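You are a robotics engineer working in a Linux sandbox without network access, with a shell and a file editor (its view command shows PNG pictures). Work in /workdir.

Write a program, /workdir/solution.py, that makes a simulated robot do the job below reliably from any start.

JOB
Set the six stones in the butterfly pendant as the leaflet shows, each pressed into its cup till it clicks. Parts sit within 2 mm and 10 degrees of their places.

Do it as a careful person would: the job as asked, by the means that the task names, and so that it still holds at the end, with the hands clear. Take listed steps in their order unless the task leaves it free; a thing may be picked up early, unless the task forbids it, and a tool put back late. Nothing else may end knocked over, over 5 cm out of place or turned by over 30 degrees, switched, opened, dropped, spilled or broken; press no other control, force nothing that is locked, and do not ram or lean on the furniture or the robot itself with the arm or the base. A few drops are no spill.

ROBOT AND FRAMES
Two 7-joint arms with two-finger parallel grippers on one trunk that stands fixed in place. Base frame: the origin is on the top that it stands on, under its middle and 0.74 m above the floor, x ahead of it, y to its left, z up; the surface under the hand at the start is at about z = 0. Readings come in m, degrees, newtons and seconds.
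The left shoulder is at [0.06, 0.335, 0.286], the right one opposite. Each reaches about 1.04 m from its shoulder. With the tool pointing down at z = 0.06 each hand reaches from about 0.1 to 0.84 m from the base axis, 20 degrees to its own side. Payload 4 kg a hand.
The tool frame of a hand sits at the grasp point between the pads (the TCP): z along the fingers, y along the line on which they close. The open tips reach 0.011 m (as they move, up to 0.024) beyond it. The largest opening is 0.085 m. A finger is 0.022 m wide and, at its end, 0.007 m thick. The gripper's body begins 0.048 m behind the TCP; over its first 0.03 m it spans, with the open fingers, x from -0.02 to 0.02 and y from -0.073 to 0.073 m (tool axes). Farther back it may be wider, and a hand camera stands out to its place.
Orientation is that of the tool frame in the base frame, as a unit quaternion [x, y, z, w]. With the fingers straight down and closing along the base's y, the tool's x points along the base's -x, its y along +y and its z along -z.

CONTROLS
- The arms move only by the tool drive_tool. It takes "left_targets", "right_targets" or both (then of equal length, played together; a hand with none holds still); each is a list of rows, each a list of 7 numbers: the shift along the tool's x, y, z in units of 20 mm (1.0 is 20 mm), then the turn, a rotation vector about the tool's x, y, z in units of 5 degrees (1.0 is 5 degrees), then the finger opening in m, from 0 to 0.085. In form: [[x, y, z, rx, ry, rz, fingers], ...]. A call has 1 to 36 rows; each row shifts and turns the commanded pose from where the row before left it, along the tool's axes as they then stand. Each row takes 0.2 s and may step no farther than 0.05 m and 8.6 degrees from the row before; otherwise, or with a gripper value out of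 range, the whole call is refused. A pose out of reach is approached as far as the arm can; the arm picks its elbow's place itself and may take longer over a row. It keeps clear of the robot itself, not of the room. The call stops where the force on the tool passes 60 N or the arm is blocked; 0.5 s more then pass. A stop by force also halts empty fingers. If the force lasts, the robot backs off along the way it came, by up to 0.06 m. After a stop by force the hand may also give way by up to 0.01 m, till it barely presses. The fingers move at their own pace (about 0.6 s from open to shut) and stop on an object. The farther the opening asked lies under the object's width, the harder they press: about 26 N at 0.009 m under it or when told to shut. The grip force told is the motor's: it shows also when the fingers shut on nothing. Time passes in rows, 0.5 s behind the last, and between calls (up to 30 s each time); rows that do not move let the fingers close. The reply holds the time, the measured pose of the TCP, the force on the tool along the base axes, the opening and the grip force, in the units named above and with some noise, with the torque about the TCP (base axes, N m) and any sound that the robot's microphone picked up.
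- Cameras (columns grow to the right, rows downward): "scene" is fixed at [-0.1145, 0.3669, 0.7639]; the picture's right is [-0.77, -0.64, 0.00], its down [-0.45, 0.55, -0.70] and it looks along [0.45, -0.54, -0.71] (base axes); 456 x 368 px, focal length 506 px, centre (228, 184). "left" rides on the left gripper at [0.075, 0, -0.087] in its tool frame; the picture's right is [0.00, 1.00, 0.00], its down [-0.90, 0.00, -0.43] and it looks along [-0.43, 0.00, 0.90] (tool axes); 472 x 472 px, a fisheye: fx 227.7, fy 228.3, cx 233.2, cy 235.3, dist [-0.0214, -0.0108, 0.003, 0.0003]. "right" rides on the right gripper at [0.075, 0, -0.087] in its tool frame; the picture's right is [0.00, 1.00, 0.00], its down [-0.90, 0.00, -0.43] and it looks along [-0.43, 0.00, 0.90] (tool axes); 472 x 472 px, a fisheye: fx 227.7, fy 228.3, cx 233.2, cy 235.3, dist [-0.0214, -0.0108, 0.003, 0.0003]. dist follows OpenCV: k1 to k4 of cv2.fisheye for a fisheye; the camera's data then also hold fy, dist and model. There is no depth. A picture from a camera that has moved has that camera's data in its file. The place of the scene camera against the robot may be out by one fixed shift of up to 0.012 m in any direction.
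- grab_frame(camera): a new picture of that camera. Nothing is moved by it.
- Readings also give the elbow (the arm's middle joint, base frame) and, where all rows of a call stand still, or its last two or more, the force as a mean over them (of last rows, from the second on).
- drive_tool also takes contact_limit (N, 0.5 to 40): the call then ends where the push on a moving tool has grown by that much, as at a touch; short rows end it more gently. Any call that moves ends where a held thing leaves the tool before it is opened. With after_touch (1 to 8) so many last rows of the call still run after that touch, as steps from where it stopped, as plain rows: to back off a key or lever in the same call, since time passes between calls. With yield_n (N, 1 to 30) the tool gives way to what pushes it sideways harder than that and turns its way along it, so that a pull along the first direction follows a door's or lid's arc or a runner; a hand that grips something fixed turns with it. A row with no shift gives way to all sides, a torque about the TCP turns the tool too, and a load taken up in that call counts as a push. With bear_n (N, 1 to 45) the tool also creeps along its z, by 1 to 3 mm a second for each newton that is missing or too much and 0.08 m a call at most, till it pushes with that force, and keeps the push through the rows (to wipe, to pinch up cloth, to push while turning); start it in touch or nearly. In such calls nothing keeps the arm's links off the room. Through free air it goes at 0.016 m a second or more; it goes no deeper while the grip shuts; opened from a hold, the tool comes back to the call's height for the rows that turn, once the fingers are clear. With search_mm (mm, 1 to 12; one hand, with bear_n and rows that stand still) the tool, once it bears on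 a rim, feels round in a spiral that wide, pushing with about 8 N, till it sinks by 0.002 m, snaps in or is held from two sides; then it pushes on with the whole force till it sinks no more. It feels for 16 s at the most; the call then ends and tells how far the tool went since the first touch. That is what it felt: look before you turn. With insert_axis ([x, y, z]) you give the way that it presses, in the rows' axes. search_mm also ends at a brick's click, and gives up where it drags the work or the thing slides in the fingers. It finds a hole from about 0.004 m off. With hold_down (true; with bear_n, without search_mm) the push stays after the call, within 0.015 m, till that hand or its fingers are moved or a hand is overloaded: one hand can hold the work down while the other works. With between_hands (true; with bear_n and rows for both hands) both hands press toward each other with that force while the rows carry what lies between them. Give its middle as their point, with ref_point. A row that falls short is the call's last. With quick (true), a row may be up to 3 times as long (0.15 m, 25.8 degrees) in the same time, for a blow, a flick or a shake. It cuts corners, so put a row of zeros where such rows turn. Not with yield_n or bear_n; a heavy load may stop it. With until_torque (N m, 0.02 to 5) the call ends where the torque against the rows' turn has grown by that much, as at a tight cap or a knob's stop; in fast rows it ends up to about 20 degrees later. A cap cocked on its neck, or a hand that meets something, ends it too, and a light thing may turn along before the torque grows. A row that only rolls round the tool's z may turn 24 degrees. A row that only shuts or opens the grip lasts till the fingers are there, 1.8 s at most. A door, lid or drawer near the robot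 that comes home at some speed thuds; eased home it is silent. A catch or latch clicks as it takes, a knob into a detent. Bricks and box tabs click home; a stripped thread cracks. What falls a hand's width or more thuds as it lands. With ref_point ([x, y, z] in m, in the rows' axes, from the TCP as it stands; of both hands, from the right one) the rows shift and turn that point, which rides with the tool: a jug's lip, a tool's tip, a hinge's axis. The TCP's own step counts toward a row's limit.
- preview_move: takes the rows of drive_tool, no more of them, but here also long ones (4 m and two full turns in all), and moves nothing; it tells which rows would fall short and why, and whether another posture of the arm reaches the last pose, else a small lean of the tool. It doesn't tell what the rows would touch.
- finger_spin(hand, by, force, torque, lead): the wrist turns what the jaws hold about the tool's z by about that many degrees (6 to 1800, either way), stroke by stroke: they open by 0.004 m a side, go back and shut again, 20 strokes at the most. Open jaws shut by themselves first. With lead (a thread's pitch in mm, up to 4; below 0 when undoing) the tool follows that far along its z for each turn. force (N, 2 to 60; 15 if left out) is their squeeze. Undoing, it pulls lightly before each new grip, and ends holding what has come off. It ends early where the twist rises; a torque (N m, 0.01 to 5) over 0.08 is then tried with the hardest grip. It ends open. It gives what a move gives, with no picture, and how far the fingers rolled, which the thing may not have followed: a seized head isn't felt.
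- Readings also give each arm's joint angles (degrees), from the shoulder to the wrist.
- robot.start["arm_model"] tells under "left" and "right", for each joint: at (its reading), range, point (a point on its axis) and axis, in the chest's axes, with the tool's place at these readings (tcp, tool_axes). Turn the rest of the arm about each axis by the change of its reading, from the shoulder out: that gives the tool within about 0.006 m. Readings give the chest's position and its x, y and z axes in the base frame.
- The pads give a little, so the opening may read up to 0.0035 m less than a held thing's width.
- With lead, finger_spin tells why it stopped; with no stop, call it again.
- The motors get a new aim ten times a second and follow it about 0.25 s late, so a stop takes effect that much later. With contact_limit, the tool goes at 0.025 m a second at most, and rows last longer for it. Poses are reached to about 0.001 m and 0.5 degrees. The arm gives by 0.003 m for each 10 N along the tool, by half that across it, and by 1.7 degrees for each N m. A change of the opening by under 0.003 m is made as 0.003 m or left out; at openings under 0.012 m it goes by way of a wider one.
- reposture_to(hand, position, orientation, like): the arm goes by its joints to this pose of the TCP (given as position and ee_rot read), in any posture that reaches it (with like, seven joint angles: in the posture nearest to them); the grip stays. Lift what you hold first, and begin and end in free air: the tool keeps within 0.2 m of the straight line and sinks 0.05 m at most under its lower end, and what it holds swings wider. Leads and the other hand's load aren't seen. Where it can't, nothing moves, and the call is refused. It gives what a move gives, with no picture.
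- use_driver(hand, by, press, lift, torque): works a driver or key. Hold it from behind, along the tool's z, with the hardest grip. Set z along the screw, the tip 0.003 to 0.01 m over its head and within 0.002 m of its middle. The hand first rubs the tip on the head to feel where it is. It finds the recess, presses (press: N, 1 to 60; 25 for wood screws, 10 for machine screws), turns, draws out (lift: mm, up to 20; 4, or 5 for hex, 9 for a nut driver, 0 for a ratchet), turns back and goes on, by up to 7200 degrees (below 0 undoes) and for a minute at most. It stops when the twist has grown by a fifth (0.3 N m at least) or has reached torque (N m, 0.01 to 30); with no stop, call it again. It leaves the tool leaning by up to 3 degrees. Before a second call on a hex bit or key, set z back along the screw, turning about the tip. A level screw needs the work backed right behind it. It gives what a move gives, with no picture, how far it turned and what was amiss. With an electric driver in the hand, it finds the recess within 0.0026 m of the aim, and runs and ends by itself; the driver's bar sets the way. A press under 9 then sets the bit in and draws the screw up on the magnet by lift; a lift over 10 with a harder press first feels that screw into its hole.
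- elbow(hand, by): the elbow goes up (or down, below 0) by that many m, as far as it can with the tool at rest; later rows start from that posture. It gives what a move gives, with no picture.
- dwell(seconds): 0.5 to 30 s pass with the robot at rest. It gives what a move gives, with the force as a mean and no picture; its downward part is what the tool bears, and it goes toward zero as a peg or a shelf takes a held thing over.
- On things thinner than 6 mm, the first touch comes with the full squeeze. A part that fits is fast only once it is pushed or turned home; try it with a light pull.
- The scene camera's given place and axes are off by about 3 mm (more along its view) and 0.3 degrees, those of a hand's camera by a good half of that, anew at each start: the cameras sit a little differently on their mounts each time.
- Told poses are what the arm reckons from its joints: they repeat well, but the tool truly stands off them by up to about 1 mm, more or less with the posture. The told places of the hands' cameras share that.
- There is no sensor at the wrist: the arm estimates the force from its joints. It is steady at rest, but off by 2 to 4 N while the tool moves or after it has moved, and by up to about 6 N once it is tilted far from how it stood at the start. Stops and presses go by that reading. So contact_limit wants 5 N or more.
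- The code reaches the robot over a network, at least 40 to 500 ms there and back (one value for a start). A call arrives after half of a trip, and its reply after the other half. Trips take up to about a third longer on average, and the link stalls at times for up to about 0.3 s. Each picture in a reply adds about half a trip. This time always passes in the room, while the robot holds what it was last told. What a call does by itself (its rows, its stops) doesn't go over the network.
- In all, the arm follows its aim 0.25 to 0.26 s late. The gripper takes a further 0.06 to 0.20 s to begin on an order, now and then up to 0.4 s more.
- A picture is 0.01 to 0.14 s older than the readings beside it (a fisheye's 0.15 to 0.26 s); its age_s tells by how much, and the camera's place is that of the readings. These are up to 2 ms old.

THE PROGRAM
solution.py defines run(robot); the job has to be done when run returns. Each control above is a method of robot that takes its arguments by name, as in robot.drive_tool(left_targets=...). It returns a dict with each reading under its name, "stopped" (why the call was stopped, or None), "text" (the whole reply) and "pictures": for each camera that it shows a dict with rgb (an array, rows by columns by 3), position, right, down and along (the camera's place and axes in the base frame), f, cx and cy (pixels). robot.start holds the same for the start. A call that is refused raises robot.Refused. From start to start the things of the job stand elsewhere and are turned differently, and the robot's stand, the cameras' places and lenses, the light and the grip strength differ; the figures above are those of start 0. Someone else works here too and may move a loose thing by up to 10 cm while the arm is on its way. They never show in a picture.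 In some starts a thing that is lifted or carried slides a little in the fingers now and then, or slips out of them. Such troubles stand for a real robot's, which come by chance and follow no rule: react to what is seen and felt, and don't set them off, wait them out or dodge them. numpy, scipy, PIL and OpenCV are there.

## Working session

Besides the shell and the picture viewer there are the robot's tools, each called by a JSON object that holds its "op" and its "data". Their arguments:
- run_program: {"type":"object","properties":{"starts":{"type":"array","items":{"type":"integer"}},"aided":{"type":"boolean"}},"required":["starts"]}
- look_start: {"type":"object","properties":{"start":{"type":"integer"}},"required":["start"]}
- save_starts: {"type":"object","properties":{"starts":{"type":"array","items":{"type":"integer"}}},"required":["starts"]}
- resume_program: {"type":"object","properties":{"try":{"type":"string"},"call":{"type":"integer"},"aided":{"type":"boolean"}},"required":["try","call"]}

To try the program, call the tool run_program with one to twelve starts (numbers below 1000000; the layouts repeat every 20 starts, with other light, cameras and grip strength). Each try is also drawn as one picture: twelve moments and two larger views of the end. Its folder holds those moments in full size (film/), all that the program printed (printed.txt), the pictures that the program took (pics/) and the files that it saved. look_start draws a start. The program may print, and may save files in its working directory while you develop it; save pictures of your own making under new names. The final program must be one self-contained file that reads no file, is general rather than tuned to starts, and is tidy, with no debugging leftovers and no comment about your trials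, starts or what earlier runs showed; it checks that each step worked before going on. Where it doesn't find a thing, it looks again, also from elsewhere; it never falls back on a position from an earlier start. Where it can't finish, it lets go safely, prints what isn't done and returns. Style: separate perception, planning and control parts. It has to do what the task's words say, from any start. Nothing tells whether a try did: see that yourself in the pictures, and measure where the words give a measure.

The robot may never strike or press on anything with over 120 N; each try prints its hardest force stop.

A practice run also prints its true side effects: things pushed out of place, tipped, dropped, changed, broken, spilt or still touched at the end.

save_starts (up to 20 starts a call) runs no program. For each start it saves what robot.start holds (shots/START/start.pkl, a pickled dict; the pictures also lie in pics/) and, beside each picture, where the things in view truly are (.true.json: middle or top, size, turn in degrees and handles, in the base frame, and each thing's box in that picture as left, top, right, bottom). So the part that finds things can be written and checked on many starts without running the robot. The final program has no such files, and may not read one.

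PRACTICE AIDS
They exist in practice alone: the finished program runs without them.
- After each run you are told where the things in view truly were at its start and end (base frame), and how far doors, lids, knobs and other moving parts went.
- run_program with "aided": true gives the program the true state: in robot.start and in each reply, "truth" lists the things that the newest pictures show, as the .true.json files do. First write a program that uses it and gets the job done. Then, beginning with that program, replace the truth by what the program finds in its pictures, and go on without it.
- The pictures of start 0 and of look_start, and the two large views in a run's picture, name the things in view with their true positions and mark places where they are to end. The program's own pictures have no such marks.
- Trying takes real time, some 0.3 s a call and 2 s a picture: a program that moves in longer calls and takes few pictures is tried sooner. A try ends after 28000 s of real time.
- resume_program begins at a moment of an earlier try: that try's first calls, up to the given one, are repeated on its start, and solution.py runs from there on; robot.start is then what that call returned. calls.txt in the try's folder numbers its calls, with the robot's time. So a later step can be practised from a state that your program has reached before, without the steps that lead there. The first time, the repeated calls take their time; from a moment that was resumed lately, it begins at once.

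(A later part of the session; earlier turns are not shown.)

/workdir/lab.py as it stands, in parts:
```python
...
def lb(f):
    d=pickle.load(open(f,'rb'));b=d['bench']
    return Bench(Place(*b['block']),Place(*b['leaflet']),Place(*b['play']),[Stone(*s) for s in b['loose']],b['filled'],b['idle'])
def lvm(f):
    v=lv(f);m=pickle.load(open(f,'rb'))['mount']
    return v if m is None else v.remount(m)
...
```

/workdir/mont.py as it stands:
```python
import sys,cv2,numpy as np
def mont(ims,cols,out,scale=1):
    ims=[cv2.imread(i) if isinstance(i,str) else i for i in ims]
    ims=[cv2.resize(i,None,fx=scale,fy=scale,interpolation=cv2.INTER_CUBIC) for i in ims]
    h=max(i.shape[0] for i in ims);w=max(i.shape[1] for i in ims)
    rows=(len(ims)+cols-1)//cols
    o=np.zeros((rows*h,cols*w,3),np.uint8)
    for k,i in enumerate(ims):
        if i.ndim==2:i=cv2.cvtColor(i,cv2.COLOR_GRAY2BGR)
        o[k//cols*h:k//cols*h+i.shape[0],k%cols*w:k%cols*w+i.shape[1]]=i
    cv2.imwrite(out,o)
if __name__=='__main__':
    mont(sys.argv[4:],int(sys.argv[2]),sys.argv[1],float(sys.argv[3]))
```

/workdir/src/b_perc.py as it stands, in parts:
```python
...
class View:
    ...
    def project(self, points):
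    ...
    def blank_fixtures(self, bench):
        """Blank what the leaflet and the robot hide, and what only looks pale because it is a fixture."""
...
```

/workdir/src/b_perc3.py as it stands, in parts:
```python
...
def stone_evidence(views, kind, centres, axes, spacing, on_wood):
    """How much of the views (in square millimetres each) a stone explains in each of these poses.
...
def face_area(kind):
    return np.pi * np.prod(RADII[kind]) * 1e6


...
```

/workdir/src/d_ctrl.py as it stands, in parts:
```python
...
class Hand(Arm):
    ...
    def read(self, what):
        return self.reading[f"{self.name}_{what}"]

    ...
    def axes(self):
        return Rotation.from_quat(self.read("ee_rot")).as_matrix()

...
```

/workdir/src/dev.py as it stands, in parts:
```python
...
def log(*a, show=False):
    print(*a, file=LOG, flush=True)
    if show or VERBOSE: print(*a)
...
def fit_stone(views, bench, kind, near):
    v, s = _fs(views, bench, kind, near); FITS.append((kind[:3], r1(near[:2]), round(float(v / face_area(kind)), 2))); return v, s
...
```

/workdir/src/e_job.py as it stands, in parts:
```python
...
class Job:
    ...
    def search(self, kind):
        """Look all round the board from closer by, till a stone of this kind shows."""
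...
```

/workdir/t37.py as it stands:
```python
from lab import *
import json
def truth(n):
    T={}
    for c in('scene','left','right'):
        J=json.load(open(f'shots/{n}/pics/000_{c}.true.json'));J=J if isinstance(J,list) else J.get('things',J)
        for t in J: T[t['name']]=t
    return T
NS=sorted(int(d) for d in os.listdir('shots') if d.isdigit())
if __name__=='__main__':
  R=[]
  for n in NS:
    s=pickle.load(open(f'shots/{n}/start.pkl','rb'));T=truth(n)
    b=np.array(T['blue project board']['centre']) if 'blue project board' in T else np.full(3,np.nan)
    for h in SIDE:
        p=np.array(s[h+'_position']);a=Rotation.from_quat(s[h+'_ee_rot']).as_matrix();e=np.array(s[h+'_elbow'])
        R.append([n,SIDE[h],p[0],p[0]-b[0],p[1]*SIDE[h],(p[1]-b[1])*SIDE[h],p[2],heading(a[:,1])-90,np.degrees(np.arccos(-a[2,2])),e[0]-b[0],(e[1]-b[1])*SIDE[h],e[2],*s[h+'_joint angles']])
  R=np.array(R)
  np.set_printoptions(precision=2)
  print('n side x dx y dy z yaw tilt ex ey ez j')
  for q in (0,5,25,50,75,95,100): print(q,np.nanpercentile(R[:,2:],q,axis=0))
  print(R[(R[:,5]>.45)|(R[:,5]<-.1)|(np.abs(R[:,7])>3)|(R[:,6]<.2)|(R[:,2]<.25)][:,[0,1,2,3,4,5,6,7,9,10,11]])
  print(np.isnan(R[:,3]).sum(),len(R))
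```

```bash
cd /workdir && mkdir -p old/src7 && cp src/*.py old/src7/ && for d in runs/030_*; do echo $d $(grep -c . $d/log.txt) $(grep -i -c 'lean\|touch\|SETBACK' $d/log.txt) $(cat $d/printed.txt | grep -c Looking); done; grep '^  t' runs/030_start315/log.txt | head -50 | cut -c1-170; (OMP_NUM_THREADS=1 nohup python3 t40.py > t40.out 2>&1 &)
```

```text
runs/030_start1020 105 0 0
runs/030_start305 100 0 0
runs/030_start315 124 0 0
runs/030_start321 130 0 0
runs/030_start323 99 0 0
runs/030_start330 115 0 0
runs/030_start352 119 0 0
runs/030_start355 118 0 0
runs/030_start375 117 0 0
runs/030_start4087 110 0 0
  t12 repos l p[376.9, -55.3, 234.5] w85.3 g0 F[2.0, 0.4, -1.0] j[21, 53, -70, 68, 42, 96, 109] e[0.38, 0.22, 0.54]
  t14 repos l p[291.7, -81.2, 212.9] w85.3 g0 F[-0.7, -0.6, 0.4] j[32, 55, -63, 66, 35, 99, 112] e[0.35, 0.16, 0.53]
  t15 repos l p[207.6, -94.0, 199.3] w85.3 g0 F[-0.1, 1.0, 1.2] j[44, 55, -54, 65, 26, 100, 116] e[0.31, 0.1, 0.53]
  t16 repos l p[125.9, -97.7, 190.3] w85.3 g0 F[0.3, -1.0, 1.5] j[56, 56, -46, 64, 17, 102, 120] e[0.26, 0.05, 0.53]
  t18 repos l p[156.5, -50.7, 221.8] w85.3 g0 F[0.4, -1.0, 0.7] j[53, 47, -45, 73, 20, 102, 109] e[0.25, 0.09, 0.57]
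  t19 repos l p[184.9, 0.6, 251.6] w85.3 g0 F[-0.1, -3.0, 0.1] j[51, 39, -45, 82, 24, 102, 98] e[0.23, 0.13, 0.62]
  t21 repos l p[210.8, 54.2, 279.7] w85.3 g0 F[0.3, -1.0, 0.8] j[49, 31, -44, 90, 27, 102, 87] e[0.2, 0.18, 0.65]
  t22 repos l p[233.4, 111.9, 307.5] w85.3 g0 F[0.7, -0.4, 0.5] j[46, 23, -43, 99, 31, 102, 75] e[0.18, 0.22, 0.68]
  t24 repos l p[249.2, 172.6, 334.4] w85.3 g0 F[-0.4, -4.7, 0.7] j[45, 14, -41, 108, 34, 102, 64] e[0.13, 0.27, 0.7]
  t25 repos l p[274.8, 181.6, 325.3] w85.3 g0 F[-0.4, -2.4, 1.7] j[37, 12, -44, 110, 37, 96, 75] e[0.13, 0.29, 0.7]
  t27 repos l p[299.0, 191.9, 318.7] w85.3 g0 F[1.6, -3.8, 0.0] j[32, 9, -43, 113, 39, 90, 86] e[0.12, 0.3, 0.7]
  t28 repos l p[321.1, 204.5, 313.5] w85.3 g0 F[-1.6, -5.5, -0.7] j[24, 7, -47, 116, 42, 84, 97] e[0.11, 0.32, 0.7]
  t30 repos l p[340.7, 217.8, 309.9] w85.3 g0 F[1.9, -3.0, 0.9] j[20, 4, -45, 119, 44, 78, 108] e[0.09, 0.33, 0.71]
  t31 repos l p[358.1, 232.9, 308.3] w85.3 g0 F[-0.2, -4.2, -2.3] j[16, 1, -43, 122, 46, 71, 120] e[0.07, 0.34, 0.71]
  t33 repos l p[372.7, 248.7, 305.7] w85.3 g0 F[-1.0, -1.8, -0.8] j[14, -1, -41, 125, 49, 66, 129] e[0.05, 0.34, 0.71]
  t34 repos l p[384.6, 263.7, 304.4] w85.3 g0 F[0.4, -3.9, 0.5] j[0, -3, -50, 128, 52, 60, 141] e[0.04, 0.34, 0.71]
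  t36 repos l p[392.0, 280.2, 301.4] w85.3 g0 F[3.0, -3.3, -1.3] j[-6, -5, -51, 131, 54, 54, 152] e[0.02, 0.33, 0.7]
  t37 repos l p[363.6, 338.6, 280.4] w85.3 g0 F[-0.5, -1.5, -1.5] j[-11, -6, -44, 130, 43, 54, 148] e[0.01, 0.33, 0.7]
  t39 repos l p[327.9, 373.1, 261.2] w85.3 g0 F[0.7, -0.6, -0.6] j[-15, -7, -36, 129, 32, 56, 145] e[0.01, 0.32, 0.7]
  t40 repos l p[295.1, 388.2, 247.0] w85.3 g0 F[1.1, -0.7, 2.0] j[-10, -7, -20, 129, 22, 58, 140] e[0.0, 0.33, 0.7]
  t42 repos l p[273.4, 386.1, 239.5] w85.3 g0 F[2.7, -0.7, -0.1] j[-15, -8, -13, 128, 10, 59, 137] e[-0.0, 0.32, 0.7]
  t43 repos l p[267.7, 376.5, 240.0] w85.3 g0 F[-0.2, 0.2, -0.1] j[-12, -9, 0, 128, 0, 61, 133] e[-0.0, 0.32, 0.7]
  t52 repos r p[409.1, -407.6, 259.4] w85.3 g0 F[-0.6, 1.2, -0.2] j[114, -46, 87, 98, 38, 91, 137] e[0.19, -0.6, 0.58]
  t53 repos r p[349.3, -394.3, 231.5] w85.3 g0 F[-1.5, 1.0, 0.6] j[109, -43, 95, 105, 28, 86, 130] e[0.17, -0.59, 0.6]
  t55 repos r p[298.6, -372.2, 215.0] w85.3 g0 F[0.0, 0.3, 1.1] j[104, -40, 102, 112, 17, 80, 123] e[0.14, -0.58, 0.61]
  t56 repos r p[265.0, -346.4, 207.1] w85.3 g0 F[-0.6, 1.9, 1.2] j[99, -36, 110, 120, 6, 73, 116] e[0.11, -0.57, 0.63]
  t58 repos r p[248.8, -364.9, 204.7] w85.3 g0 F[-0.4, 1.8, 1.4] j[96, -27, 116, 122, 3, 71, 123] e[0.09, -0.51, 0.66]
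  t59 repos r p[233.8, -382.1, 205.9] w85.3 g0 F[0.4, 1.3, -0.1] j[93, -17, 122, 125, -1, 70, 130] e[0.08, -0.45, 0.69]
  t60 repos r p[221.7, -397.1, 209.6] w85.3 g0 F[-0.7, 2.0, 0.9] j[91, -6, 130, 128, -5, 68, 139] e[0.08, -0.37, 0.7]
  t62 repos r p[226.4, -404.4, 214.4] w85.3 g0 F[-1.5, 1.0, 0.5] j[83, -5, 124, 127, -6, 68, 140] e[0.07, -0.37, 0.7]
  t63 repos r p[231.3, -412.0, 218.0] w85.3 g0 F[-1.5, 1.4, 1.5] j[76, -5, 118, 126, -6, 68, 141] e[0.07, -0.36, 0.71]
  t64 repos r p[234.4, -419.4, 222.1] w85.3 g0 F[-0.4, 0.8, 0.5] j[67, -4, 111, 126, -7, 68, 143] e[0.06, -0.36, 0.71]
  t66 repos r p[237.9, -427.3, 227.3] w85.3 g0 F[-1.1, 1.0, 0.7] j[52, -8, 92, 125, -4, 68, 137] e[0.04, -0.38, 0.7]
  t68 repos r p[240.4, -435.2, 231.6] w85.3 g0 F[-0.8, 1.4, 0.7] j[42, -4, 86, 125, -7, 68, 142] e[0.05, -0.35, 0.71]
  t69 repos r p[242.0, -441.7, 236.2] w85.3 g0 F[-0.8, 1.5, 0.9] j[30, -4, 74, 124, -7, 68, 143] e[0.05, -0.35, 0.71]
  t70 repos r p[243.4, -448.7, 239.9] w85.3 g0 F[-0.4, 1.3, -0.1] j[18, -4, 63, 124, -7, 68, 143] e[0.04, -0.34, 0.71]
  t72 repos r p[244.2, -455.3, 243.3] w85.3 g0 F[-0.4, 2.3, 1.1] j[8, -4, 53, 123, -7, 68, 142] e[0.04, -0.34, 0.71]
  t73 repos r p[244.0, -460.8, 247.2] w85.3 g0 F[-0.1, 1.9, 1.6] j[-5, -4, 41, 122, -7, 68, 143] e[0.04, -0.34, 0.71]
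  t75 repos r p[244.8, -466.0, 249.6] w85.3 g0 F[-0.3, 1.3, 0.6] j[-16, -3, 31, 122, -7, 68, 143] e[0.04, -0.33, 0.71]
  t76 repos r p[245.6, -470.8, 251.6] w85.3 g0 F[-0.5, 0.6, -0.3] j[-25, -3, 22, 122, -7, 67, 143] e[0.04, -0.33, 0.71]
  t78 repos r p[246.1, -474.9, 254.0] w85.3 g0 F[-1.2, 0.9, 0.4] j[-36, -3, 11, 121, -7, 67, 143] e[0.04, -0.32, 0.71]
  t79 repos r p[246.5, -478.5, 255.6] w85.3 g0 F[-1.9, 1.3, -0.2] j[-47, -3, 1, 120, -8, 67, 143] e[0.04, -0.32, 0.71]
  t80 repos r p[255.6, -490.6, 247.2] w85.3 g0 F[-0.6, 0.8, 0.3] j[-44, -2, 0, 120, -4, 64, 151] e[0.05, -0.33, 0.71]
  t82 repos r p[269.0, -500.8, 239.6] w85.3 g0 F[-0.8, -0.3, 1.3] j[-42, 0, -2, 120, 0, 60, 159] e[0.06, -0.33, 0.71]
  t83 repos l p[267.3, 377.3, 240.0] w85.3 g0 F[0.6, -0.9, -0.9] j[-13, -9, 0, 128, 0, 61, 133] e[-0.0, 0.32, 0.7]
  t84 repos r p[268.8, -500.8, 239.6] w85.3 g0 F[-1.8, 0.3, 0.9] j[-41, 0, -2, 120, 0, 60, 172] e[0.05, -0.33, 0.71]
  t86 repos r p[265.3, -434.5, 234.3] w85.3 g0 F[0.2, 0.0, 0.6] j[-27, -6, 0, 126, 0, 59, 172] e[0.02, -0.32, 0.7]
  t87 repos r p[263.3, -383.3, 229.7] w85.3 g0 F[0.2, 0.3, 1.0] j[-14, -8, 1, 129, 0, 59, 172] e[0.0, -0.32, 0.7]
  t89 repos r p[261.4, -339.8, 225.3] w85.3 g0 F[-0.4, 0.1, -0.3] j[-2, -9, 0, 131, 0, 58, 162] e[-0.0, -0.33, 0.7]
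  t90 repos r p[259.5, -297.1, 221.3] w85.3 g0 F[-0.5, 1.0, 0.0] j[10, -8, 0, 131, 0, 57, 150] e[0.0, -0.35, 0.7]
```

```bash
cd /workdir && grep -v '^  ' runs/024_start212/log.txt | cut -c1-220 | grep -v '^truth\|^block\|^pendant' | sed -n 1,110p; cat src/x4.py src/x5.py
```

```text
== survey t=22
== inspect_pendant t=38
spotted [('teal', [309.3, 10.3, 16.5], 0), ('teal', [384.7, -64.8, 12.5], 52), ('purple', [283.8, -169.9, 16.5], 0), ('pink', [241.3, -253.4, 16.5], 0), ('pink', [210.5, -63.7, 16.5], 0), ('pearl', [205.8, 11.9, 16.5], 0
spotted [('pink', [210.5, -63.5, 16.5], 0)] [('pin', [211.1, -63.6], 0.87)]
== examine t=75
spotted [('purple', [283.6, -168.9, 16.5], 0)] [('pur', [282.3, -168.4], 0.8)]
== approach t=137
== take t=143
take purple r at [283.6, -168.9, 16.5] tilt 0 yaw/pitch [100.5, 0.0] put None along 0.0 skew 0 cost 2.0
hover refit purple all 214 [-0.1, -0.1, -0.0] single 231 [-0.6, -0.4, -0.0]
== set_stone t=151
DROP purple t=166 [([-15, 13, 39], 0)]
SETBACK set_stone test drop
== survey t=166
== inspect_pendant t=192
spotted [('teal', [309.2, 10.1, 16.5], 0), ('teal', [384.6, -64.7, 12.8], 53), ('purple', [267.5, -52.7, 38.5], 0), ('pink', [311.1, -211.4, 16.5], 0), ('pink', [210.8, -63.2, 16.5], 0), ('pearl', [205.6, 11.5, 17.0], 90
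spotted [('purple', [267.9, -52.6, 38.5], 0), ('pink', [210.4, -63.2, 16.5], 0)] [('pur', [265.0, -51.6], 0.77), ('pin', [211.0, -62.1], 0.88)]
== examine t=218
spotted [('purple', [268.0, -52.4, 38.5], 0)] [('pur', [266.4, -52.6], 0.69)]
== approach t=272
== take t=294
take purple r at [268.0, -52.4, 38.5] tilt 0 yaw/pitch [5.0, 0.0] put 0 along 0.0 skew 0 cost 8.8
hover refit purple all 182 [-0.3, -0.1, 0.0] single 189 [-0.7, -0.3, 0.0]
== put_down t=302
== examine t=312
spotted [('purple', [279.4, 105.5, 16.5], 0)] [('pur', [282.7, 106.5], 0.73)]
== approach t=378
== take t=390
take purple r at [279.4, 105.5, 16.5] tilt 0 yaw/pitch [181.6, 0.0] put None along 0.0 skew 0 cost 1.4
hover refit purple all 193 [-0.4, 0.1, -0.0] single 207 [-1.3, 0.2, -0.0]
== set_stone t=398
enter purple w12.0 [[0.4, -0.2, 0.7]]
press [0, 4.6, 7.2, 9.8, 14.5, 15.1, 0.0] True
== press_home t=421
== inspect_pendant t=421
== examine t=442
spotted [('pearl', [205.5, 12.2, 16.5], 0)] [('pea', [205.6, 13.0], 0.98), ('pin', [205.6, 13.0], -0.06), ('tea', [205.6, 13.0], -0.04)]
== approach t=526
== take t=537
take pearl r at [205.5, 12.2, 16.5] tilt 0 yaw/pitch [210.0, 0.0] put None along 0.0 skew 0 cost 1.4
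hover refit pearl all 117 [-0.2, -0.0, -0.0] single 137 [-0.6, -0.2, 0.0]
== set_stone t=545
DROP pearl t=558 [([17, 1, 36], 90)]
SETBACK set_stone test drop
== survey t=558
== inspect_pendant t=582
spotted [('teal', [309.2, 10.0, 16.5], 0), ('teal', [384.8, -64.9, 12.3], 52), ('pink', [311.2, -211.4, 16.5], 0), ('pink', [210.7, -63.7, 16.5], 0)] [('tea', [310.0, 14.5], 0.85), ('tea', [388.0, -68.0], 0.32), ('pin', 
spotted [('pink', [210.4, -63.4, 16.5], 0)] [('pin', [211.0, -63.5], 0.88), ('pea', [302.5, -65.0], 0.13)]
== search t=609
spotted [('teal', [384.8, -63.6, 11.9], 53), ('teal', [308.8, 10.8, 16.5], 0), ('pink', [209.8, -62.8, 16.5], 0), ('pearl', [300.8, -64.4, 36.3], 90)] [('tea', [386.0, -61.0], 0.45), ('tea', [308.0, 15.5], 0.87), ('pin',
== examine t=622
spotted [] []
SETBACK examine the pearl stone isn't where it was
== survey t=673
== inspect_pendant t=698
spotted [('teal', [308.7, 9.9, 16.5], 0), ('teal', [384.5, -64.9, 12.8], 52), ('pink', [311.1, -211.3, 16.5], 0), ('pink', [210.5, -63.4, 16.5], 0)] [('tea', [308.4, 14.4], 0.87), ('tea', [387.9, -68.1], 0.33), ('pin', [
spotted [('pink', [210.2, -63.4, 16.5], 0)] [('pin', [210.9, -62.1], 0.89)]
== search t=725
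spotted [('teal', [385.1, -64.0, 11.9], 53), ('teal', [308.9, 10.8, 16.5], 0), ('pink', [210.2, -63.0, 16.5], 0), ('pearl', [301.1, -64.3, 36.3], 90)] [('tea', [385.9, -61.1], 0.45), ('tea', [309.4, 15.4], 0.86), ('pin',
== examine t=737
spotted [] []
SETBACK examine the pearl stone isn't where it was
== survey t=788
== inspect_pendant t=813
spotted [('teal', [308.9, 10.2, 16.5], 0), ('teal', [384.2, -64.7, 13.1], 52), ('pink', [310.9, -211.4, 16.5], 0), ('pink', [210.5, -63.8, 16.5], 0)] [('tea', [308.5, 14.4], 0.86), ('tea', [388.0, -68.1], 0.32), ('pin', 
spotted [('pink', [210.4, -63.5, 16.5], 0)] [('pin', [211.0, -63.6], 0.89), ('pea', [302.5, -63.6], 0.13)]
== search t=840
spotted [('teal', [385.1, -63.7, 11.8], 52), ('teal', [308.8, 10.5, 16.5], 0), ('pink', [210.4, -62.9, 16.5], 0), ('pearl', [301.2, -64.2, 36.3], 90)] [('tea', [386.0, -61.1], 0.45), ('tea', [311.0, 13.9], 0.88), ('pin',
== examine t=853
spotted [] []
SETBACK examine the pearl stone isn't where it was
== survey t=904
== inspect_pendant t=928
spotted [('teal', [309.1, 10.4, 16.5], 0), ('teal', [384.7, -64.5, 12.3], 52), ('pink', [311.2, -211.2, 16.5], 0), ('pink', [210.3, -63.2, 16.5], 0)] [('tea', [308.5, 14.5], 0.87), ('tea', [388.0, -68.0], 0.33), ('pin', 
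spotted [('pink', [210.4, -63.3, 16.5], 0)] [('pin', [211.0, -63.5], 0.88)]
== search t=956
spotted [('teal', [384.8, -63.8, 11.9], 53), ('teal', [308.9, 10.7, 16.5], 0), ('pink', [210.0, -62.8, 16.5], 0), ('pearl', [301.0, -64.2, 36.3], 90)] [('tea', [386.0, -61.0], 0.45), ('tea', [309.5, 15.5], 0.87), ('pin',
== examine t=969
spotted [] []
SETBACK examine the pearl stone isn't where it was
== survey t=1019
== inspect_pendant t=1045
spotted [('teal', [309.1, 10.5, 16.5], 0), ('teal', [384.6, -64.7, 12.5], 53), ('pink', [310.9, -211.6, 16.5], 0), ('pink', [210.6, -63.3, 16.5], 0)] [('tea', [310.0, 14.6], 0.87), ('tea', [388.0, -67.9], 0.32), ('pin', 
spotted [('pink', [210.5, -63.2, 16.5], 0)] [('pin', [211.0, -63.4], 0.87), ('pea', [302.5, -63.4], 0.12)]
== search t=1073
spotted [('teal', [384.8, -63.7, 12.0], 53), ('teal', [308.9, 11.0, 16.5], 0), ('pink', [209.9, -63.0, 16.5], 0), ('pearl', [300.8, -64.1, 36.3], 90)] [('tea', [386.0, -60.9], 0.45), ('tea', [309.5, 15.6], 0.87), ('pin',
== examine t=1086
spotted [] []
SETBACK examine the pearl stone isn't where it was
== survey t=1137
== inspect_pendant t=1162
spotted [('teal', [309.0, 10.2, 16.5], 0), ('teal', [384.6, -64.8, 12.6], 52), ('pink', [310.7, -211.1, 16.5], 0), ('pink', [210.3, -63.5, 16.5], 0)] [('tea', [308.5, 14.6], 0.86), ('tea', [388.0, -69.4], 0.32), ('pin', 
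spotted [('pink', [210.3, -63.3, 16.5], 0)] [('pin', [211.0, -63.4], 0.89)]
== search t=1188
spotted [('teal', [384.9, -64.0, 11.9], 53), ('teal', [308.6, 10.6, 16.5], 0), ('pink', [210.0, -63.1, 16.5], 0), ('pearl', [300.9, -64.4, 36.3], 90)] [('tea', [386.0, -62.4], 0.45), ('tea', [309.5, 15.6], 0.87), ('pin',
== examine t=1202
spotted [] []
SETBACK examine the pearl stone isn't where it was
== survey t=1253
== inspect_pendant t=1278
spotted [('teal', [308.8, 10.1, 16.5], 0), ('teal', [384.3, -64.9, 12.8], 52), ('pink', [310.5, -211.4, 16.5], 0), ('pink', [210.4, -63.6, 16.5], 0)] [('tea', [309.9, 14.6], 0.85), ('tea', [387.9, -67.9], 0.32), ('pin', 
spotted [('pink', [210.4, -63.1, 16.5], 0)] [('pin', [210.9, -63.4], 0.87), ('pea', [302.4, -63.4], 0.12)]
== search t=1304
spotted [('teal', [384.9, -63.8, 11.9], 53), ('teal', [308.8, 10.9, 16.5], 0), ('pink', [210.0, -62.9, 16.5], 0), ('pearl', [301.1, -64.0, 36.3], 90)] [('tea', [385.9, -60.9], 0.45), ('tea', [309.4, 15.6], 0.88), ('pin',
== examine t=1318
spotted [] []
SETBACK examine the pearl stone isn't where it was
== survey t=1370
== inspect_pendant t=1395
spotted [('teal', [309.4, 10.0, 16.5], 0), ('teal', [384.4, -64.8, 13.3], 52), ('pink', [311.2, -211.2, 16.5], 0), ('pink', [210.5, -63.5, 16.5], 0)] [('tea', [308.5, 14.6], 0.83), ('tea', [388.0, -61.9], 0.32), ('pin', 

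DROPS = Counter(); RNG = []
@wrap(Hand, 'enter')
def _(old, h, pose):
    kind = h.grasp.held.kind; n = len(JOB[0].bench.filled)
    if not RNG: RNG.append(np.random.default_rng(int(abs(pose[0] * 1e7 + pose[1] * 1e8))))
    if DROPS[n] >= (2 if kind == 'pearl' else 1): return old(h, pose)
    DROPS[n] += 1
    off = RNG[0].normal(0, RNG[0].choice([0.002, 0.008, 0.016]), 2)
    h.drive(shifted(h.aim, [*off, 0])); h.set_opening(h.width + 0.012); N[1] = 'dropped'; h.look()
    b = JOB[0].bench
    T = [t for t in TRUTH['last'] if kind in t['name'] and all(np.linalg.norm(t['centre'] - s.centre) > 0.003 for s in b.stones())]
    log('DROP', kind, f't={N[2]:.0f}', [(np.round(b.block.to_local(t['centre']) * 1e3).astype(int).tolist(), t['tilt']) for t in T], show=True)
    raise Setback('test drop')

@wrap(Job, 'find_board')
def _(old, j):
    T = [t for t in j.robot.start.get('truth') or []]
    old(j)
    j.bench.filled = FILLED[j.robot.start['t'] > 2500]
FILLED = [[0, 1, 2, 3], [0, 1, 3]]
@wrap(Job, 'search')
def _(old, j, kind): log('search skipped', show=True)
@wrap(Hand, 'drive')
def _(old, h, goal, **k):
    r = old(h, goal, **k)
    if 'bear_n' in k: log('drag', r, r1(h.position - goal[:3]), h.read('force'), show=True)
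    return r
```

```bash
cd /workdir && cat src/b_perc3.py; ls runs/024_start212/*.pkl 2>/dev/null | sed -n 25,60p
```

```text
def pearl_look(view, points, top, rise, on_wood):
    """Evidence for the pearl at these facets, whose mirrored sight lines rise by so much.

    It takes on some of the ground's hue: it counts where it is nearer to that blend than to the ground."""
    cool, most = view.sample("cool", points), 0.18
    if on_wood:
        expected = np.where(top, 0.125 + 0.1 * rise, 0.14 + 0.135 * rise)
    else:
        expected = np.where(top, 0.23, 0.52 - 0.24 * np.clip(0.5 + 2 * rise, 0, 1))
    from_ground = np.minimum(np.minimum(np.abs(cool), np.clip(0.64 - cool, 0, None)), most)
    from_pearl = np.minimum(np.abs(cool - expected), most)
    look = (from_ground ** 2 - from_pearl ** 2) / most ** 2 * view.sample("pure", points)
    grey = 0.3 * view.sample("grey", points)
    return look + np.where(top, view.sample("cream", points) - grey, grey)


def stone_evidence(views, kind, centres, axes, spacing, on_wood):
    """How much of the views (in square millimetres each) a stone explains in each of these poses.

    The foot is a mirror: it looks pale where it shows the ceiling. A cup may hide what is sunk in it."""
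    middles, areas, top = stone_facets(kind, spacing)
    turned = np.swapaxes(axes, -1, -2)
    points, areas = middles @ turned + centres[:, None], areas @ turned * 1e6
    normals, total = unit(areas), 0
    sunk = (centres[:, 2:] > BLOCK_TOP + 0.007) & (points[..., 2] < RIM_TOP + 0.001)
    for view in views:
        sight = unit(view.eye - centres)[:, None]
        rise = 2 * (normals * sight).sum(-1) * normals[..., 2] - sight[..., 2]
        mirror = np.where(top, 0, 0.7 * np.clip(0.5 + 2 * rise, 0, 1))
        if kind == "pearl":
            look = pearl_look(view, points, top, rise, on_wood)
        else:
            look = np.where(top, view.sample(kind, points), mirror * view.sample("pale", points))
        look = look + mirror * view.sample("silver", points)
        look = np.where(sunk, np.maximum(look, 0) / 2, look)
        total += (look * np.maximum((areas * sight).sum(-1), 0)).sum(-1)
    return total / len(views)


def face_area(kind):
    return np.pi * np.prod(RADII[kind]) * 1e6


def stone_axes(lean, tilt, spin):
    """Axes of a stone that is spun about its own axis and tilted towards a heading."""
    return Rotation.from_euler("ZYZ", np.stack([lean, tilt, spin], -1), degrees=True).as_matrix()


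def refine_stone(views, bench, stone, steps, spacing, halvings):
    """Shift and turn a stone by such steps (x, y, z; degrees about them) to fit the views.

    Where its height is free, it has to stay in touch with what it lies on."""
    on_wood = stone.base < BOARD_TOP / 2
    lowest = CUP_FLOOR if bench.cup_distance(stone.centre) < 0.004 else 0.0

    def poses(trials):
        return trials[:, :3], Rotation.from_rotvec(trials[:, 3:], degrees=True).as_matrix() @ stone.axes

    def score(trials):
        centres, axes = poses(trials)
        value = stone_evidence(views, stone.kind, centres, axes, spacing, on_wood)
        if steps[2] > 0:
            points = stone_facets(stone.kind, 0.002)[0] @ np.swapaxes(axes, -1, -2) + centres[:, None]
            afloat = np.min([bench.ground_distance(points), *(other.distance(points) for other in bench.seated())], 0)
            sunk = np.maximum(-bench.ground_distance(points, pendant=False), lowest - points[..., 2])
            value -= 50 * face_area(stone.kind) * np.clip(np.maximum(afloat.min(-1), sunk.max(-1)) - 0.0005, 0, None)
        return value

    best, value = climb(score, [*stone.centre, 0, 0, 0], steps, halvings)
    centres, axes = poses(best[None])
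    return value, Stone(stone.kind, centres[0], axes[0])


def fit_stone(views, bench, kind, near):
    """The evidence for a stone of this kind near a point, and the pose that explains the views best.

    On open ground it stands, lies on its side or is upside down; by a step or a stone it may lean."""
    oval = Stone(kind, near).oval
    levels = np.unique(bench.floor(near + scattered(1, 1, 100) * max(RADII[kind])))
    if levels[-1] == RIM_TOP:
        levels = np.union1d(levels, [CUP_FLOOR, CUP_FLOOR if bench.cup_distance(near) < 0.004 else BLOCK_TOP,
                                     CUP_FLOOR + STONE_HEIGHT * bool(bench.filled)])
    propped = len(levels) > 1 or any(0.008 < np.linalg.norm(other.centre - near) < max(RADII[kind]) + other.radii[0]
                                     for other in bench.stones())
    shifts = grid(*[np.linspace(-0.006, 0.006, 5)] * 2).reshape(-1, 3)

    def best_of(leans, tilts, spins, level, free):
        rough = []
        for axes in stone_axes(*np.array(list(product(leans, tilts, spins)), float).T):
            centres = shifts + [*near[:2], level + resting_height(kind, axes)]
            scores = stone_evidence(views, kind, centres, axes[None], 0.002, level == 0)
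            rough.append((scores.max(), Stone(kind, centres[scores.argmax()], axes)))
        steps = np.array([0.001, 0.001, 0.001 * free, 6 * free, 6 * free, 6 * (len(leans) > 1)])
        closer = [refine_stone(views, bench, stone, steps, 0.002, 2)
                  for _, stone in sorted(rough, key=itemgetter(0))[-4:]]
        return max(closer, key=itemgetter(0)) + (steps, 0.94 if free else 1)

    compass = range(0, 360, 30)
    options = [best_of(compass if tilt == 90 else compass[:6 if oval else 1], [tilt], [90], level, False)
               for level, tilt in product(levels, (0, 90, 180))]
    if propped:
        options.append(best_of(compass, (25, 55, 135), (0, 45, 90, 135) if oval else [0],
                               RIM_TOP if levels[-1] >= RIM_TOP else levels[0], True))
    finals = []
    for _, stone, steps, trust in sorted(options, key=itemgetter(0))[-3:]:
        value, stone = refine_stone(views, bench, stone, steps / 3, 0.001, 3)
        finals.append((value * trust, stone))
    return max(finals, key=itemgetter(0))


def identify(views, bench, kinds, near):
    """The stone of one of these kinds that lies near a point, or None."""
    views = [view for view in views if view.sample("seen", near[None, None]) > 0.99]
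    views = sorted(views, key=lambda view: np.linalg.norm(view.eye - near))[:4]
    fits = [fit_stone(views, bench, kind, near) for kind in kinds] if views else []
    fits = [(value, stone) for value, stone in fits if stone.distance(near * [1, 1, 0] + UP * stone.centre[2]) < 0.003]
    if not fits:
        return None
    value, stone = max(fits, key=itemgetter(0))
    least = 0.2 if stone.tilt > 135 else 0.05
    if stone.kind == "pearl":
        least = 0.25 if stone.base > BLOCK_TOP - 0.004 else 0.4
    return stone if value > least * face_area(stone.kind) else None


def cup_is_empty(views, bench, cup):
    """Whether all views speak clearly against a stone in this cup."""
    seat = bench.stone_in_cup(cup)
    return all(stone_evidence([view], seat.kind, seat.centre[None], seat.axes[None], 0.001, False)[0]
               < -0.6 * face_area(seat.kind) for view in views)


def telltale_looks(bench):
    """The looks that may give away a loose stone, each with the kinds that it could be."""
    kinds = sorted({kind for cup, (kind, _) in enumerate(CUPS) if cup not in bench.filled})
    looks = {kind: [kind] for kind in ("teal", "purple", "pink") if kind in kinds}
    looks.update(pale=kinds, silver=kinds)
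    if "pearl" in kinds:
        looks.update(cream=["pearl"])
    return looks


def spot_stones(views, bench, middle, reach):
    """The loose stones that the views show within this reach of a point."""
    cell = 0.0015
    span = np.arange(-reach - 0.03, reach + 0.03, cell)
    xs = middle[0] + span
    points = grid(xs[(xs > -0.1) & (xs < bench.block.origin[0] + CLUTTER_BEHIND)], middle[1] + span)
    points[..., 2] = bench.floor(points) + 0.008
    searched = bench.tall_distance(points) > 0.003
    for stone in bench.seated():
        searched &= stone.distance(points) > 0.001
    within = np.linalg.norm((points - middle)[..., :2], axis=-1) < reach
    ring = np.hypot(*np.indices((33, 33)) - 16)
    ring = ((ring > 13) & (ring < 16.5)).astype(np.float32)
    stones = []
    for look, kinds in telltale_looks(bench).items():
        strength = np.zeros(points.shape[:2], np.float32)
        for view in views:
            patch = cv2.morphologyEx(view.sample(look, points), cv2.MORPH_OPEN, np.ones((3, 3), np.uint8))
            patch = cv2.GaussianBlur(np.maximum(patch, 0) * searched, (0, 0), 0.004 / cell)
            if look == "pale":
                ground = np.maximum(view.sample("wood", points), view.sample("felt", points))
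                patch *= cv2.filter2D(ground, -1, ring / ring.sum()) > 0.1
            strength = np.maximum(strength, patch)
        peaks = np.argwhere((strength == ndimage.maximum_filter(strength, 13)) & (strength > 0.17) & within)
        for peak in sorted(map(tuple, peaks), key=lambda peak: -strength[peak])[:10]:
            if all(other.distance(points[peak]) > 0.003 for other in stones):
                stone = identify(views, bench, kinds, points[peak])
                if stone and all(other.distance(stone.centre) > 0.002 for other in stones + bench.seated()):
                    stones.append(stone)
    return stones
runs/024_start212/snap_026_takepurple_right.pkl
runs/024_start212/snap_027_set_right.pkl
runs/024_start212/snap_028_inspect_right.pkl
runs/024_start212/snap_029_inspect_right.pkl
runs/024_start212/snap_030_examinepearl_right.pkl
runs/024_start212/snap_031_examinepearl_right.pkl
runs/024_start212/snap_032_examinepearl_right.pkl
runs/024_start212/snap_033_takepearl_right.pkl
runs/024_start212/snap_034_set_right.pkl
runs/024_start212/snap_035_dropped_right.pkl
runs/024_start212/snap_036_survey_right.pkl
runs/024_start212/snap_037_survey_right.pkl
runs/024_start212/snap_038_inspect_right.pkl
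runs/024_start212/snap_039_inspect_right.pkl
runs/024_start212/snap_040_search_right.pkl
runs/024_start212/snap_041_search_right.pkl
runs/024_start212/snap_042_examinepearl_right.pkl
runs/024_start212/snap_043_examinepearl_right.pkl
runs/024_start212/snap_044_examinepearl_right.pkl
runs/024_start212/snap_045_survey_right.pkl
runs/024_start212/snap_046_survey_right.pkl
runs/024_start212/snap_047_inspect_right.pkl
runs/024_start212/snap_048_inspect_right.pkl
runs/024_start212/snap_049_search_right.pkl
runs/024_start212/snap_050_search_right.pkl
runs/024_start212/snap_051_examinepearl_right.pkl
runs/024_start212/snap_052_examinepearl_right.pkl
runs/024_start212/snap_053_examinepearl_right.pkl
runs/024_start212/snap_054_survey_right.pkl
runs/024_start212/snap_055_survey_right.pkl
runs/024_start212/snap_056_inspect_right.pkl
runs/024_start212/snap_057_inspect_right.pkl
runs/024_start212/snap_058_search_right.pkl
runs/024_start212/snap_059_search_right.pkl
runs/024_start212/snap_060_examinepearl_right.pkl
runs/024_start212/snap_061_examinepearl_right.pkl
```

```bash
cd /workdir && cat src/b_perc.py
```

```text
# ======================================================================================
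# Perception
# ======================================================================================

def ramp(value, width):
    """Evidence from -1 to 1 that a value is above zero."""
    return np.clip(value / width, -1, 1)


def climb(score, start, steps, halvings):
    """Pattern search for the highest score; score takes a stack of parameter rows."""
    best, steps = np.array(start, float), np.array(steps, float)
    moves = np.eye(len(best))[steps > 0]
    for _ in range(12 * halvings):
        trials = best + np.concatenate([[0 * best], moves, -moves]) * steps
        scores = score(trials)
        ahead, behind = np.split(scores[1:], 2)
        slope = (ahead - behind) @ moves
        joint = best + np.outer((0.5, 1, 2), slope / max(np.abs(slope).max(), 1e-12)) * steps
        trials, scores = np.concatenate([trials, joint]), np.concatenate([scores, score(joint)])
        best = trials[scores.argmax()]
        if scores.argmax() == 0:
            steps, halvings = steps / 2, halvings - 1
            if halvings == 0:
                break
    return best, scores.max()


class View:
    """A picture with its camera, and what each pixel looks like."""

    def __init__(self, picture, tcp=None, tool=None, opening=WIDE_OPEN):
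        self.lens, self.tcp, self.tool = picture, tcp, tool
        self.eye = np.array(picture["position"], float)
        left, _, right = np.linalg.svd(np.array([picture["right"], picture["down"], picture["along"]], float))
        self.axes = self.told_axes = left @ right
        self.seen = self.open_field(opening)
        self.looks = self.classify(np.asarray(picture["rgb"], np.float32))

    def remount(self, mount):
        """Place a hand's camera by its mount: a place in the tool frame and a small turn."""
        self.eye = self.tcp + self.tool @ mount[:3]
        self.axes = Rotation.from_rotvec(mount[3:]).as_matrix() @ self.told_axes
        return self

    def project(self, points):
        x, y, z = np.moveaxis((points - self.eye).astype(np.float32) @ self.axes.T.astype(np.float32), -1, 0)
        if "dist" in self.lens:
            across = np.sqrt(x * x + y * y) + 1e-9
            angle = np.arctan2(across, z)
            scale = angle * self.distortion(angle) / across
        else:
            scale = 1 / np.maximum(z, 1e-3)
        return (self.lens["cx"] + self.lens["f"] * scale * x,
                self.lens["cy"] + self.lens.get("fy", self.lens["f"]) * scale * y)

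    def rays(self, column, row):
        """Directions of these pixels of a hand's camera, in the camera's axes."""
        x, y = (column - self.lens["cx"]) / self.lens["f"], (row - self.lens["cy"]) / self.lens["fy"]
        angle = radius = np.hypot(x, y) + 1e-9
        for _ in range(8):
            angle = radius / self.distortion(angle)
        return np.stack([np.sin(angle) * x / radius, np.sin(angle) * y / radius, np.cos(angle)], -1)

    def distortion(self, angle):
        k1, k2, k3, k4 = (float(k) for k in self.lens["dist"])
        square = angle * angle
        return 1 + square * (k1 + square * (k2 + square * (k3 + square * k4)))

    def sample(self, name, points):
        """One of the looks at these points of the room; 0 where they are not seen."""
        column, row = (np.reshape(v, (-1, v.shape[-1])).astype(np.float32) for v in self.project(points))
        return cv2.remap(self.looks[name], column, row, cv2.INTER_LINEAR).reshape(points.shape[:-1])

    def blank_fixtures(self, bench):
        """Blank what the leaflet and the robot hide, and what only looks pale because it is a fixture."""
        height, width = self.seen.shape
        row, column = np.mgrid[1.5:height:4, 1.5:width:4]
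        rays = self.rays(column, row) @ self.axes

        def at(level):
            return self.eye + rays * ((level - self.eye[2]) / np.minimum(rays[..., 2:], -0.01))

        def enlarged(values):
            return cv2.resize(np.float32(values), (width, height))

        hidden = np.any([bench.tall_distance(at(level)) < 0.004 for level in np.arange(0.015, 0.15, 0.02)], axis=0)
        block = bench.on_block(at(BOARD_TOP), 0.002) | bench.on_block(at(BLOCK_TOP), 0.002)
        fixture = block | (bench.tall_distance(at(0)) < 0.006)
        self.looks.update(self.classify_on_block(bench, enlarged(bench.cup_distance(at(CUP_FLOOR))),
                                                 enlarged(bench.on_block(at(BLOCK_TOP))) > 0.9))
        for names, blank in ((list(self.looks), hidden), (("pale", "grey", "pure"), fixture),
                             (("cream", "silver"), ~block)):
            self.looks.update({name: self.looks[name] * enlarged(~blank) for name in names})
        return self

    def classify_on_block(self, bench, from_cups, on_block):
        """Evidence for the pearl's top and for a silver foot on the block.

        Both are lighter than its wood; the pearl is also warmer than the pendant."""
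        hue, rose, light = (self.looks[name] for name in ("hue", "rose", "light"))
        unclipped = self.lens["rgb"].max(-1) < 250
        plain = (self.looks["tint"] < 0) & unclipped
        pendant, wood = plain & (from_cups < 0), plain & on_block & (from_cups > 0.006)
        if min(pendant.sum(), wood.sum()) < 100 or np.linalg.norm(self.eye - bench.block.origin) > 0.26:
            return {"cream": 0 * hue, "silver": 0 * hue}
        warmer = np.median(hue[pendant]) - hue
        lighter = light - np.median(light[wood]) - 3 * (rose - np.median(rose[pendant]))
        lit = np.minimum(ramp(lighter - 0.2, 0.2), ramp(0.2 - np.abs(warmer - 0.1), 0.05))
        warm, off_pendant = ramp(warmer - 0.06, 0.04) * unclipped, from_cups > 0.006
        cream = np.minimum(lit, np.where(off_pendant, np.maximum(warm, 0.6), warm))
        silver = np.minimum(lit, np.where(off_pendant, np.maximum(-warm, 0.6), 0))
        return {"cream": ndimage.grey_closing(ndimage.grey_opening(cream, 2), 7), "silver": silver}

    def open_field(self, opening):
        """The pixels that show the room: within the lens's circle and past the fingers."""
        seen = np.ones(self.lens["rgb"].shape[:2], np.uint8)
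        if self.tool is None:
            return seen
        row, column = np.indices(seen.shape)
        seen[np.hypot(column - self.lens["cx"], row - self.lens["cy"]) > 1.05 * self.lens["f"]] = 0
        seen[row > self.lens["cy"] + 0.42 * self.lens["f"]] = 0
        tip, inner = tip_reach(opening), opening / 2
        sections = ((0.011, inner, inner + 0.007, tip), (0.011, inner, inner + 0.015, tip - 0.007),
                    (0.012, inner, inner + 0.016, tip - 0.034), (0.02, inner - 0.014, inner + 0.03, tip - 0.045),
                    (0.02, 0.0, inner + 0.04, -0.06))
        for side, pair in product((-1, 1), zip(sections, sections[1:])):
            corners = np.array([(x, side * y, z) for half, near, far, z in pair
                                for x in (-half, half) for y in (near, far)])
            outline = np.stack(self.project(self.tcp + corners @ self.tool.T), -1)
            cv2.fillConvexPoly(seen, cv2.convexHull(outline.round().astype(np.int32)), 0)
        return cv2.erode(seen, np.ones((7, 7), np.uint8))

    def classify(self, rgb):
        """Evidence for each material. Hues are told against the bench's wood, which cancels the cast."""
        red, green, blue = np.moveaxis(np.log(cv2.GaussianBlur(rgb, (0, 0), 0.6) + 4), -1, 0)
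        cool, rose = -0.47 * red - 0.41 * green + 0.88 * blue, 0.88 * red - 1.35 * green + 0.47 * blue
        light = (red + green + blue) / 3
        wood = (self.seen > 0) & (cool < -0.26) & (np.abs(rose) < 0.2) & (light > 4)
        cool -= np.median(cool[wood]) if wood.sum() > 500 else -0.36
        rose -= np.median(rose[wood]) if wood.sum() > 500 else 0.03
        sheen = np.clip(np.where(cool < 0.2, cool, 0) * 400 + 128, 0, 255).astype(np.uint8)
        paler = cool - (cv2.medianBlur(sheen, 61).astype(np.float32) - 128) / 400
        level = cv2.medianBlur((np.clip(light + 0.75 * (cool > 0.48), 0, 6) * 40).astype(np.uint8), 61) / 40
        plain = ramp(0.14 - np.abs(rose), 0.05)
        wood = np.minimum(ramp(0.14 - cool, 0.05), plain)
        felt = np.minimum(ramp(cool - 0.48, 0.08), ramp(0.22 - np.abs(rose), 0.05))
        pure = (ndimage.maximum_filter(wood, 7) < 0.9) | (ndimage.maximum_filter(felt, 7) < 0.9)
        pale = np.minimum(np.minimum(ramp(paler - 0.09, 0.06), ramp(0.48 - cool, 0.08)), plain)
        looks = {"wood": wood, "felt": felt, "pale": np.where(pure, pale, np.minimum(pale, 0)),
                 "teal": ramp(-rose - 0.24, 0.12),
                 "pink": np.minimum(ramp(rose - 0.22, 0.1), ramp(0.85 - cool - 0.85 * rose, 0.08)),
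                 "purple": np.minimum(ramp(rose - 0.21, 0.1), ramp(cool - 0.95 * rose, 0.08)),
                 "tint": ramp(np.abs(rose) - 0.22, 0.1),
                 "grey": ramp(paler - 0.15 * (light - level) - 0.23, 0.06) * (paler > 0.14) * (cool < 0.45) * pure,
                 "hue": cool, "rose": rose, "cool": np.where(cool < 0.4, paler, cool), "pure": pure & (plain > -1),
                 "light": light, "warmth": rgb[..., 0] - rgb[..., 2], "seen": 1}
        return {name: (look * self.seen).astype(np.float32) for name, look in looks.items()}
```

```bash
cd /workdir && cat > t41.py <<'EOF'
from lab import *
d='runs/024_start212/'
fs=sorted(glob.glob(d+'snap_04[234]_*')); b=lb(fs[0])
V=[lvm(f).blank_fixtures(b) for f in fs]
p=np.array([.301,-.0643,.0363])
print([t for t in V[-1].truth if 'pearl' in t['name']])
v,s=fit_stone(V,b,'pearl',p);print(v/face_area('pearl'),s.centre,s.tilt,s.axes[:,2])
for w in V: print(stone_evidence([w],'pearl',s.centre[None],s.axes[None],.001,False)/face_area('pearl'))
ims=[]
for w in V+[lvm(f).blank_fixtures(b) for f in sorted(glob.glob(d+'snap_04[01]_*'))]:
    c,r=(int(x) for x in w.project(p)); k=40
    im=w.lens['rgb'][r-k:r+k,c-k:c+k,::-1]
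    cr=(np.dstack([w.looks['cream'],w.looks['cream'],w.looks['silver']])[r-k:r+k,c-k:c+k]*127+128).astype(np.uint8)
    ims.append(np.vstack([cv2.resize(x,None,fx=3,fy=3,interpolation=cv2.INTER_CUBIC) for x in(im,cr)]))
cv2.imwrite('v.png',np.hstack(ims))
EOF
python3 t41.py
```

```text
[{'name': 'cream pearl stone', 'centre': [0.301, -0.064, 0.036], 'size': [0.012, 0.012, 0.011], 'yaw': 95.0, 'tilt': 90, 'foot_top_z': [0.028, 0.044]}]
0.19903256437719638 [ 0.3008 -0.0647  0.0363] 89.99999999999999 [0.9981 0.0609 0.    ]
[0.2579]
[0.108]
[0.2312]
```

View /workdir/v.png

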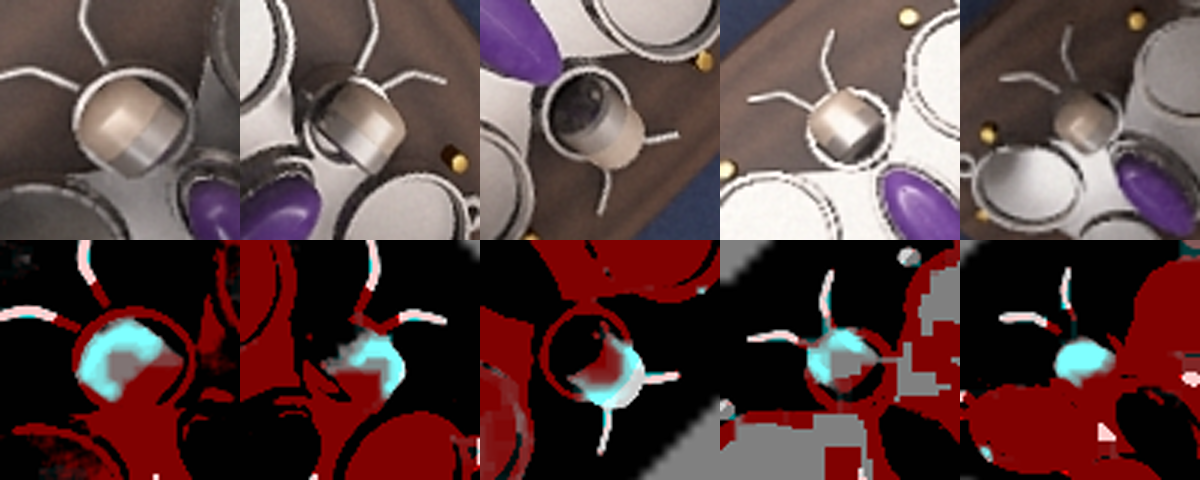

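```bash
cd /workdir && cat > t42.py <<'EOF'
import glob,re,ast,numpy as np
R=[]
for d in sorted(glob.glob('runs/02[3-9]_*')):
    try: L=open(d+'/log.txt').read().split('\n')
    except: continue
    blk=None
    for i,l in enumerate(L):
        m=re.search(r'block (\[.*?\])',l)
        if l.startswith('pendant') and m: blk=np.array(ast.literal_eval(m.group(1)))
        if l.startswith('spotted') and blk is not None:
            F=ast.literal_eval(l[l.index('] [')+2:]) if '] [' in l and not l.endswith('[] []') else []
            try:
                k=l.index(")] [")+3 if ")] [" in l else l.index("[] [")+3
                F=ast.literal_eval(l[k:])
            except Exception as e: continue
            for kind,xy,v in F:
                loc=np.array(xy)-blk[:2]
                if kind=='pea' and (np.abs(loc)<[47,58]).all() and v>0.03: R.append((d[5:],loc.round().tolist(),v))
from collections import defaultdict
D=defaultdict(list)
for d,l,v in R: D[d].append((tuple(int(x) for x in l),v))
for d in D: print(d,sorted(D[d],key=lambda x:-x[1])[:14])
print(glob.glob('runs/02[3-9]_*'))
EOF
sed -i 's/^            F=ast.literal_eval(l\[l.index.*$//' t42.py; python3 t42.py; cat t40.out
```

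```text
024_start207 [((7, -8), 0.4), ((8, -8), 0.37), ((8, -12), 0.36), ((10, -12), 0.36), ((10, -11), 0.36), ((10, -11), 0.36), ((12, -11), 0.36), ((8, -8), 0.35), ((10, -11), 0.34), ((8, -8), 0.34), ((10, -11), 0.33), ((8, -8), 0.32), ((8, -8), 0.32), ((10, -10), 0.28)]
024_start212 [((20, -2), 0.42), ((20, -2), 0.41), ((20, -2), 0.41), ((20, -2), 0.4), ((20, -2), 0.4), ((20, -2), 0.4), ((19, -2), 0.4), ((20, -2), 0.39), ((20, -2), 0.39), ((20, -2), 0.39), ((20, -2), 0.39), ((19, -2), 0.38), ((20, -2), 0.38), ((20, -2), 0.37)]
['runs/024_start207', 'runs/029_start330', 'runs/024_start212', 'runs/029_start352', 'runs/029_start315', 'runs/023_start103', 'runs/029_start375', 'runs/023_start113', 'runs/023_start117', 'runs/023_start118', 'runs/023_start106', 'runs/024_start214', 'runs/024_start205', 'runs/029_start205', 'runs/023_start100']
```

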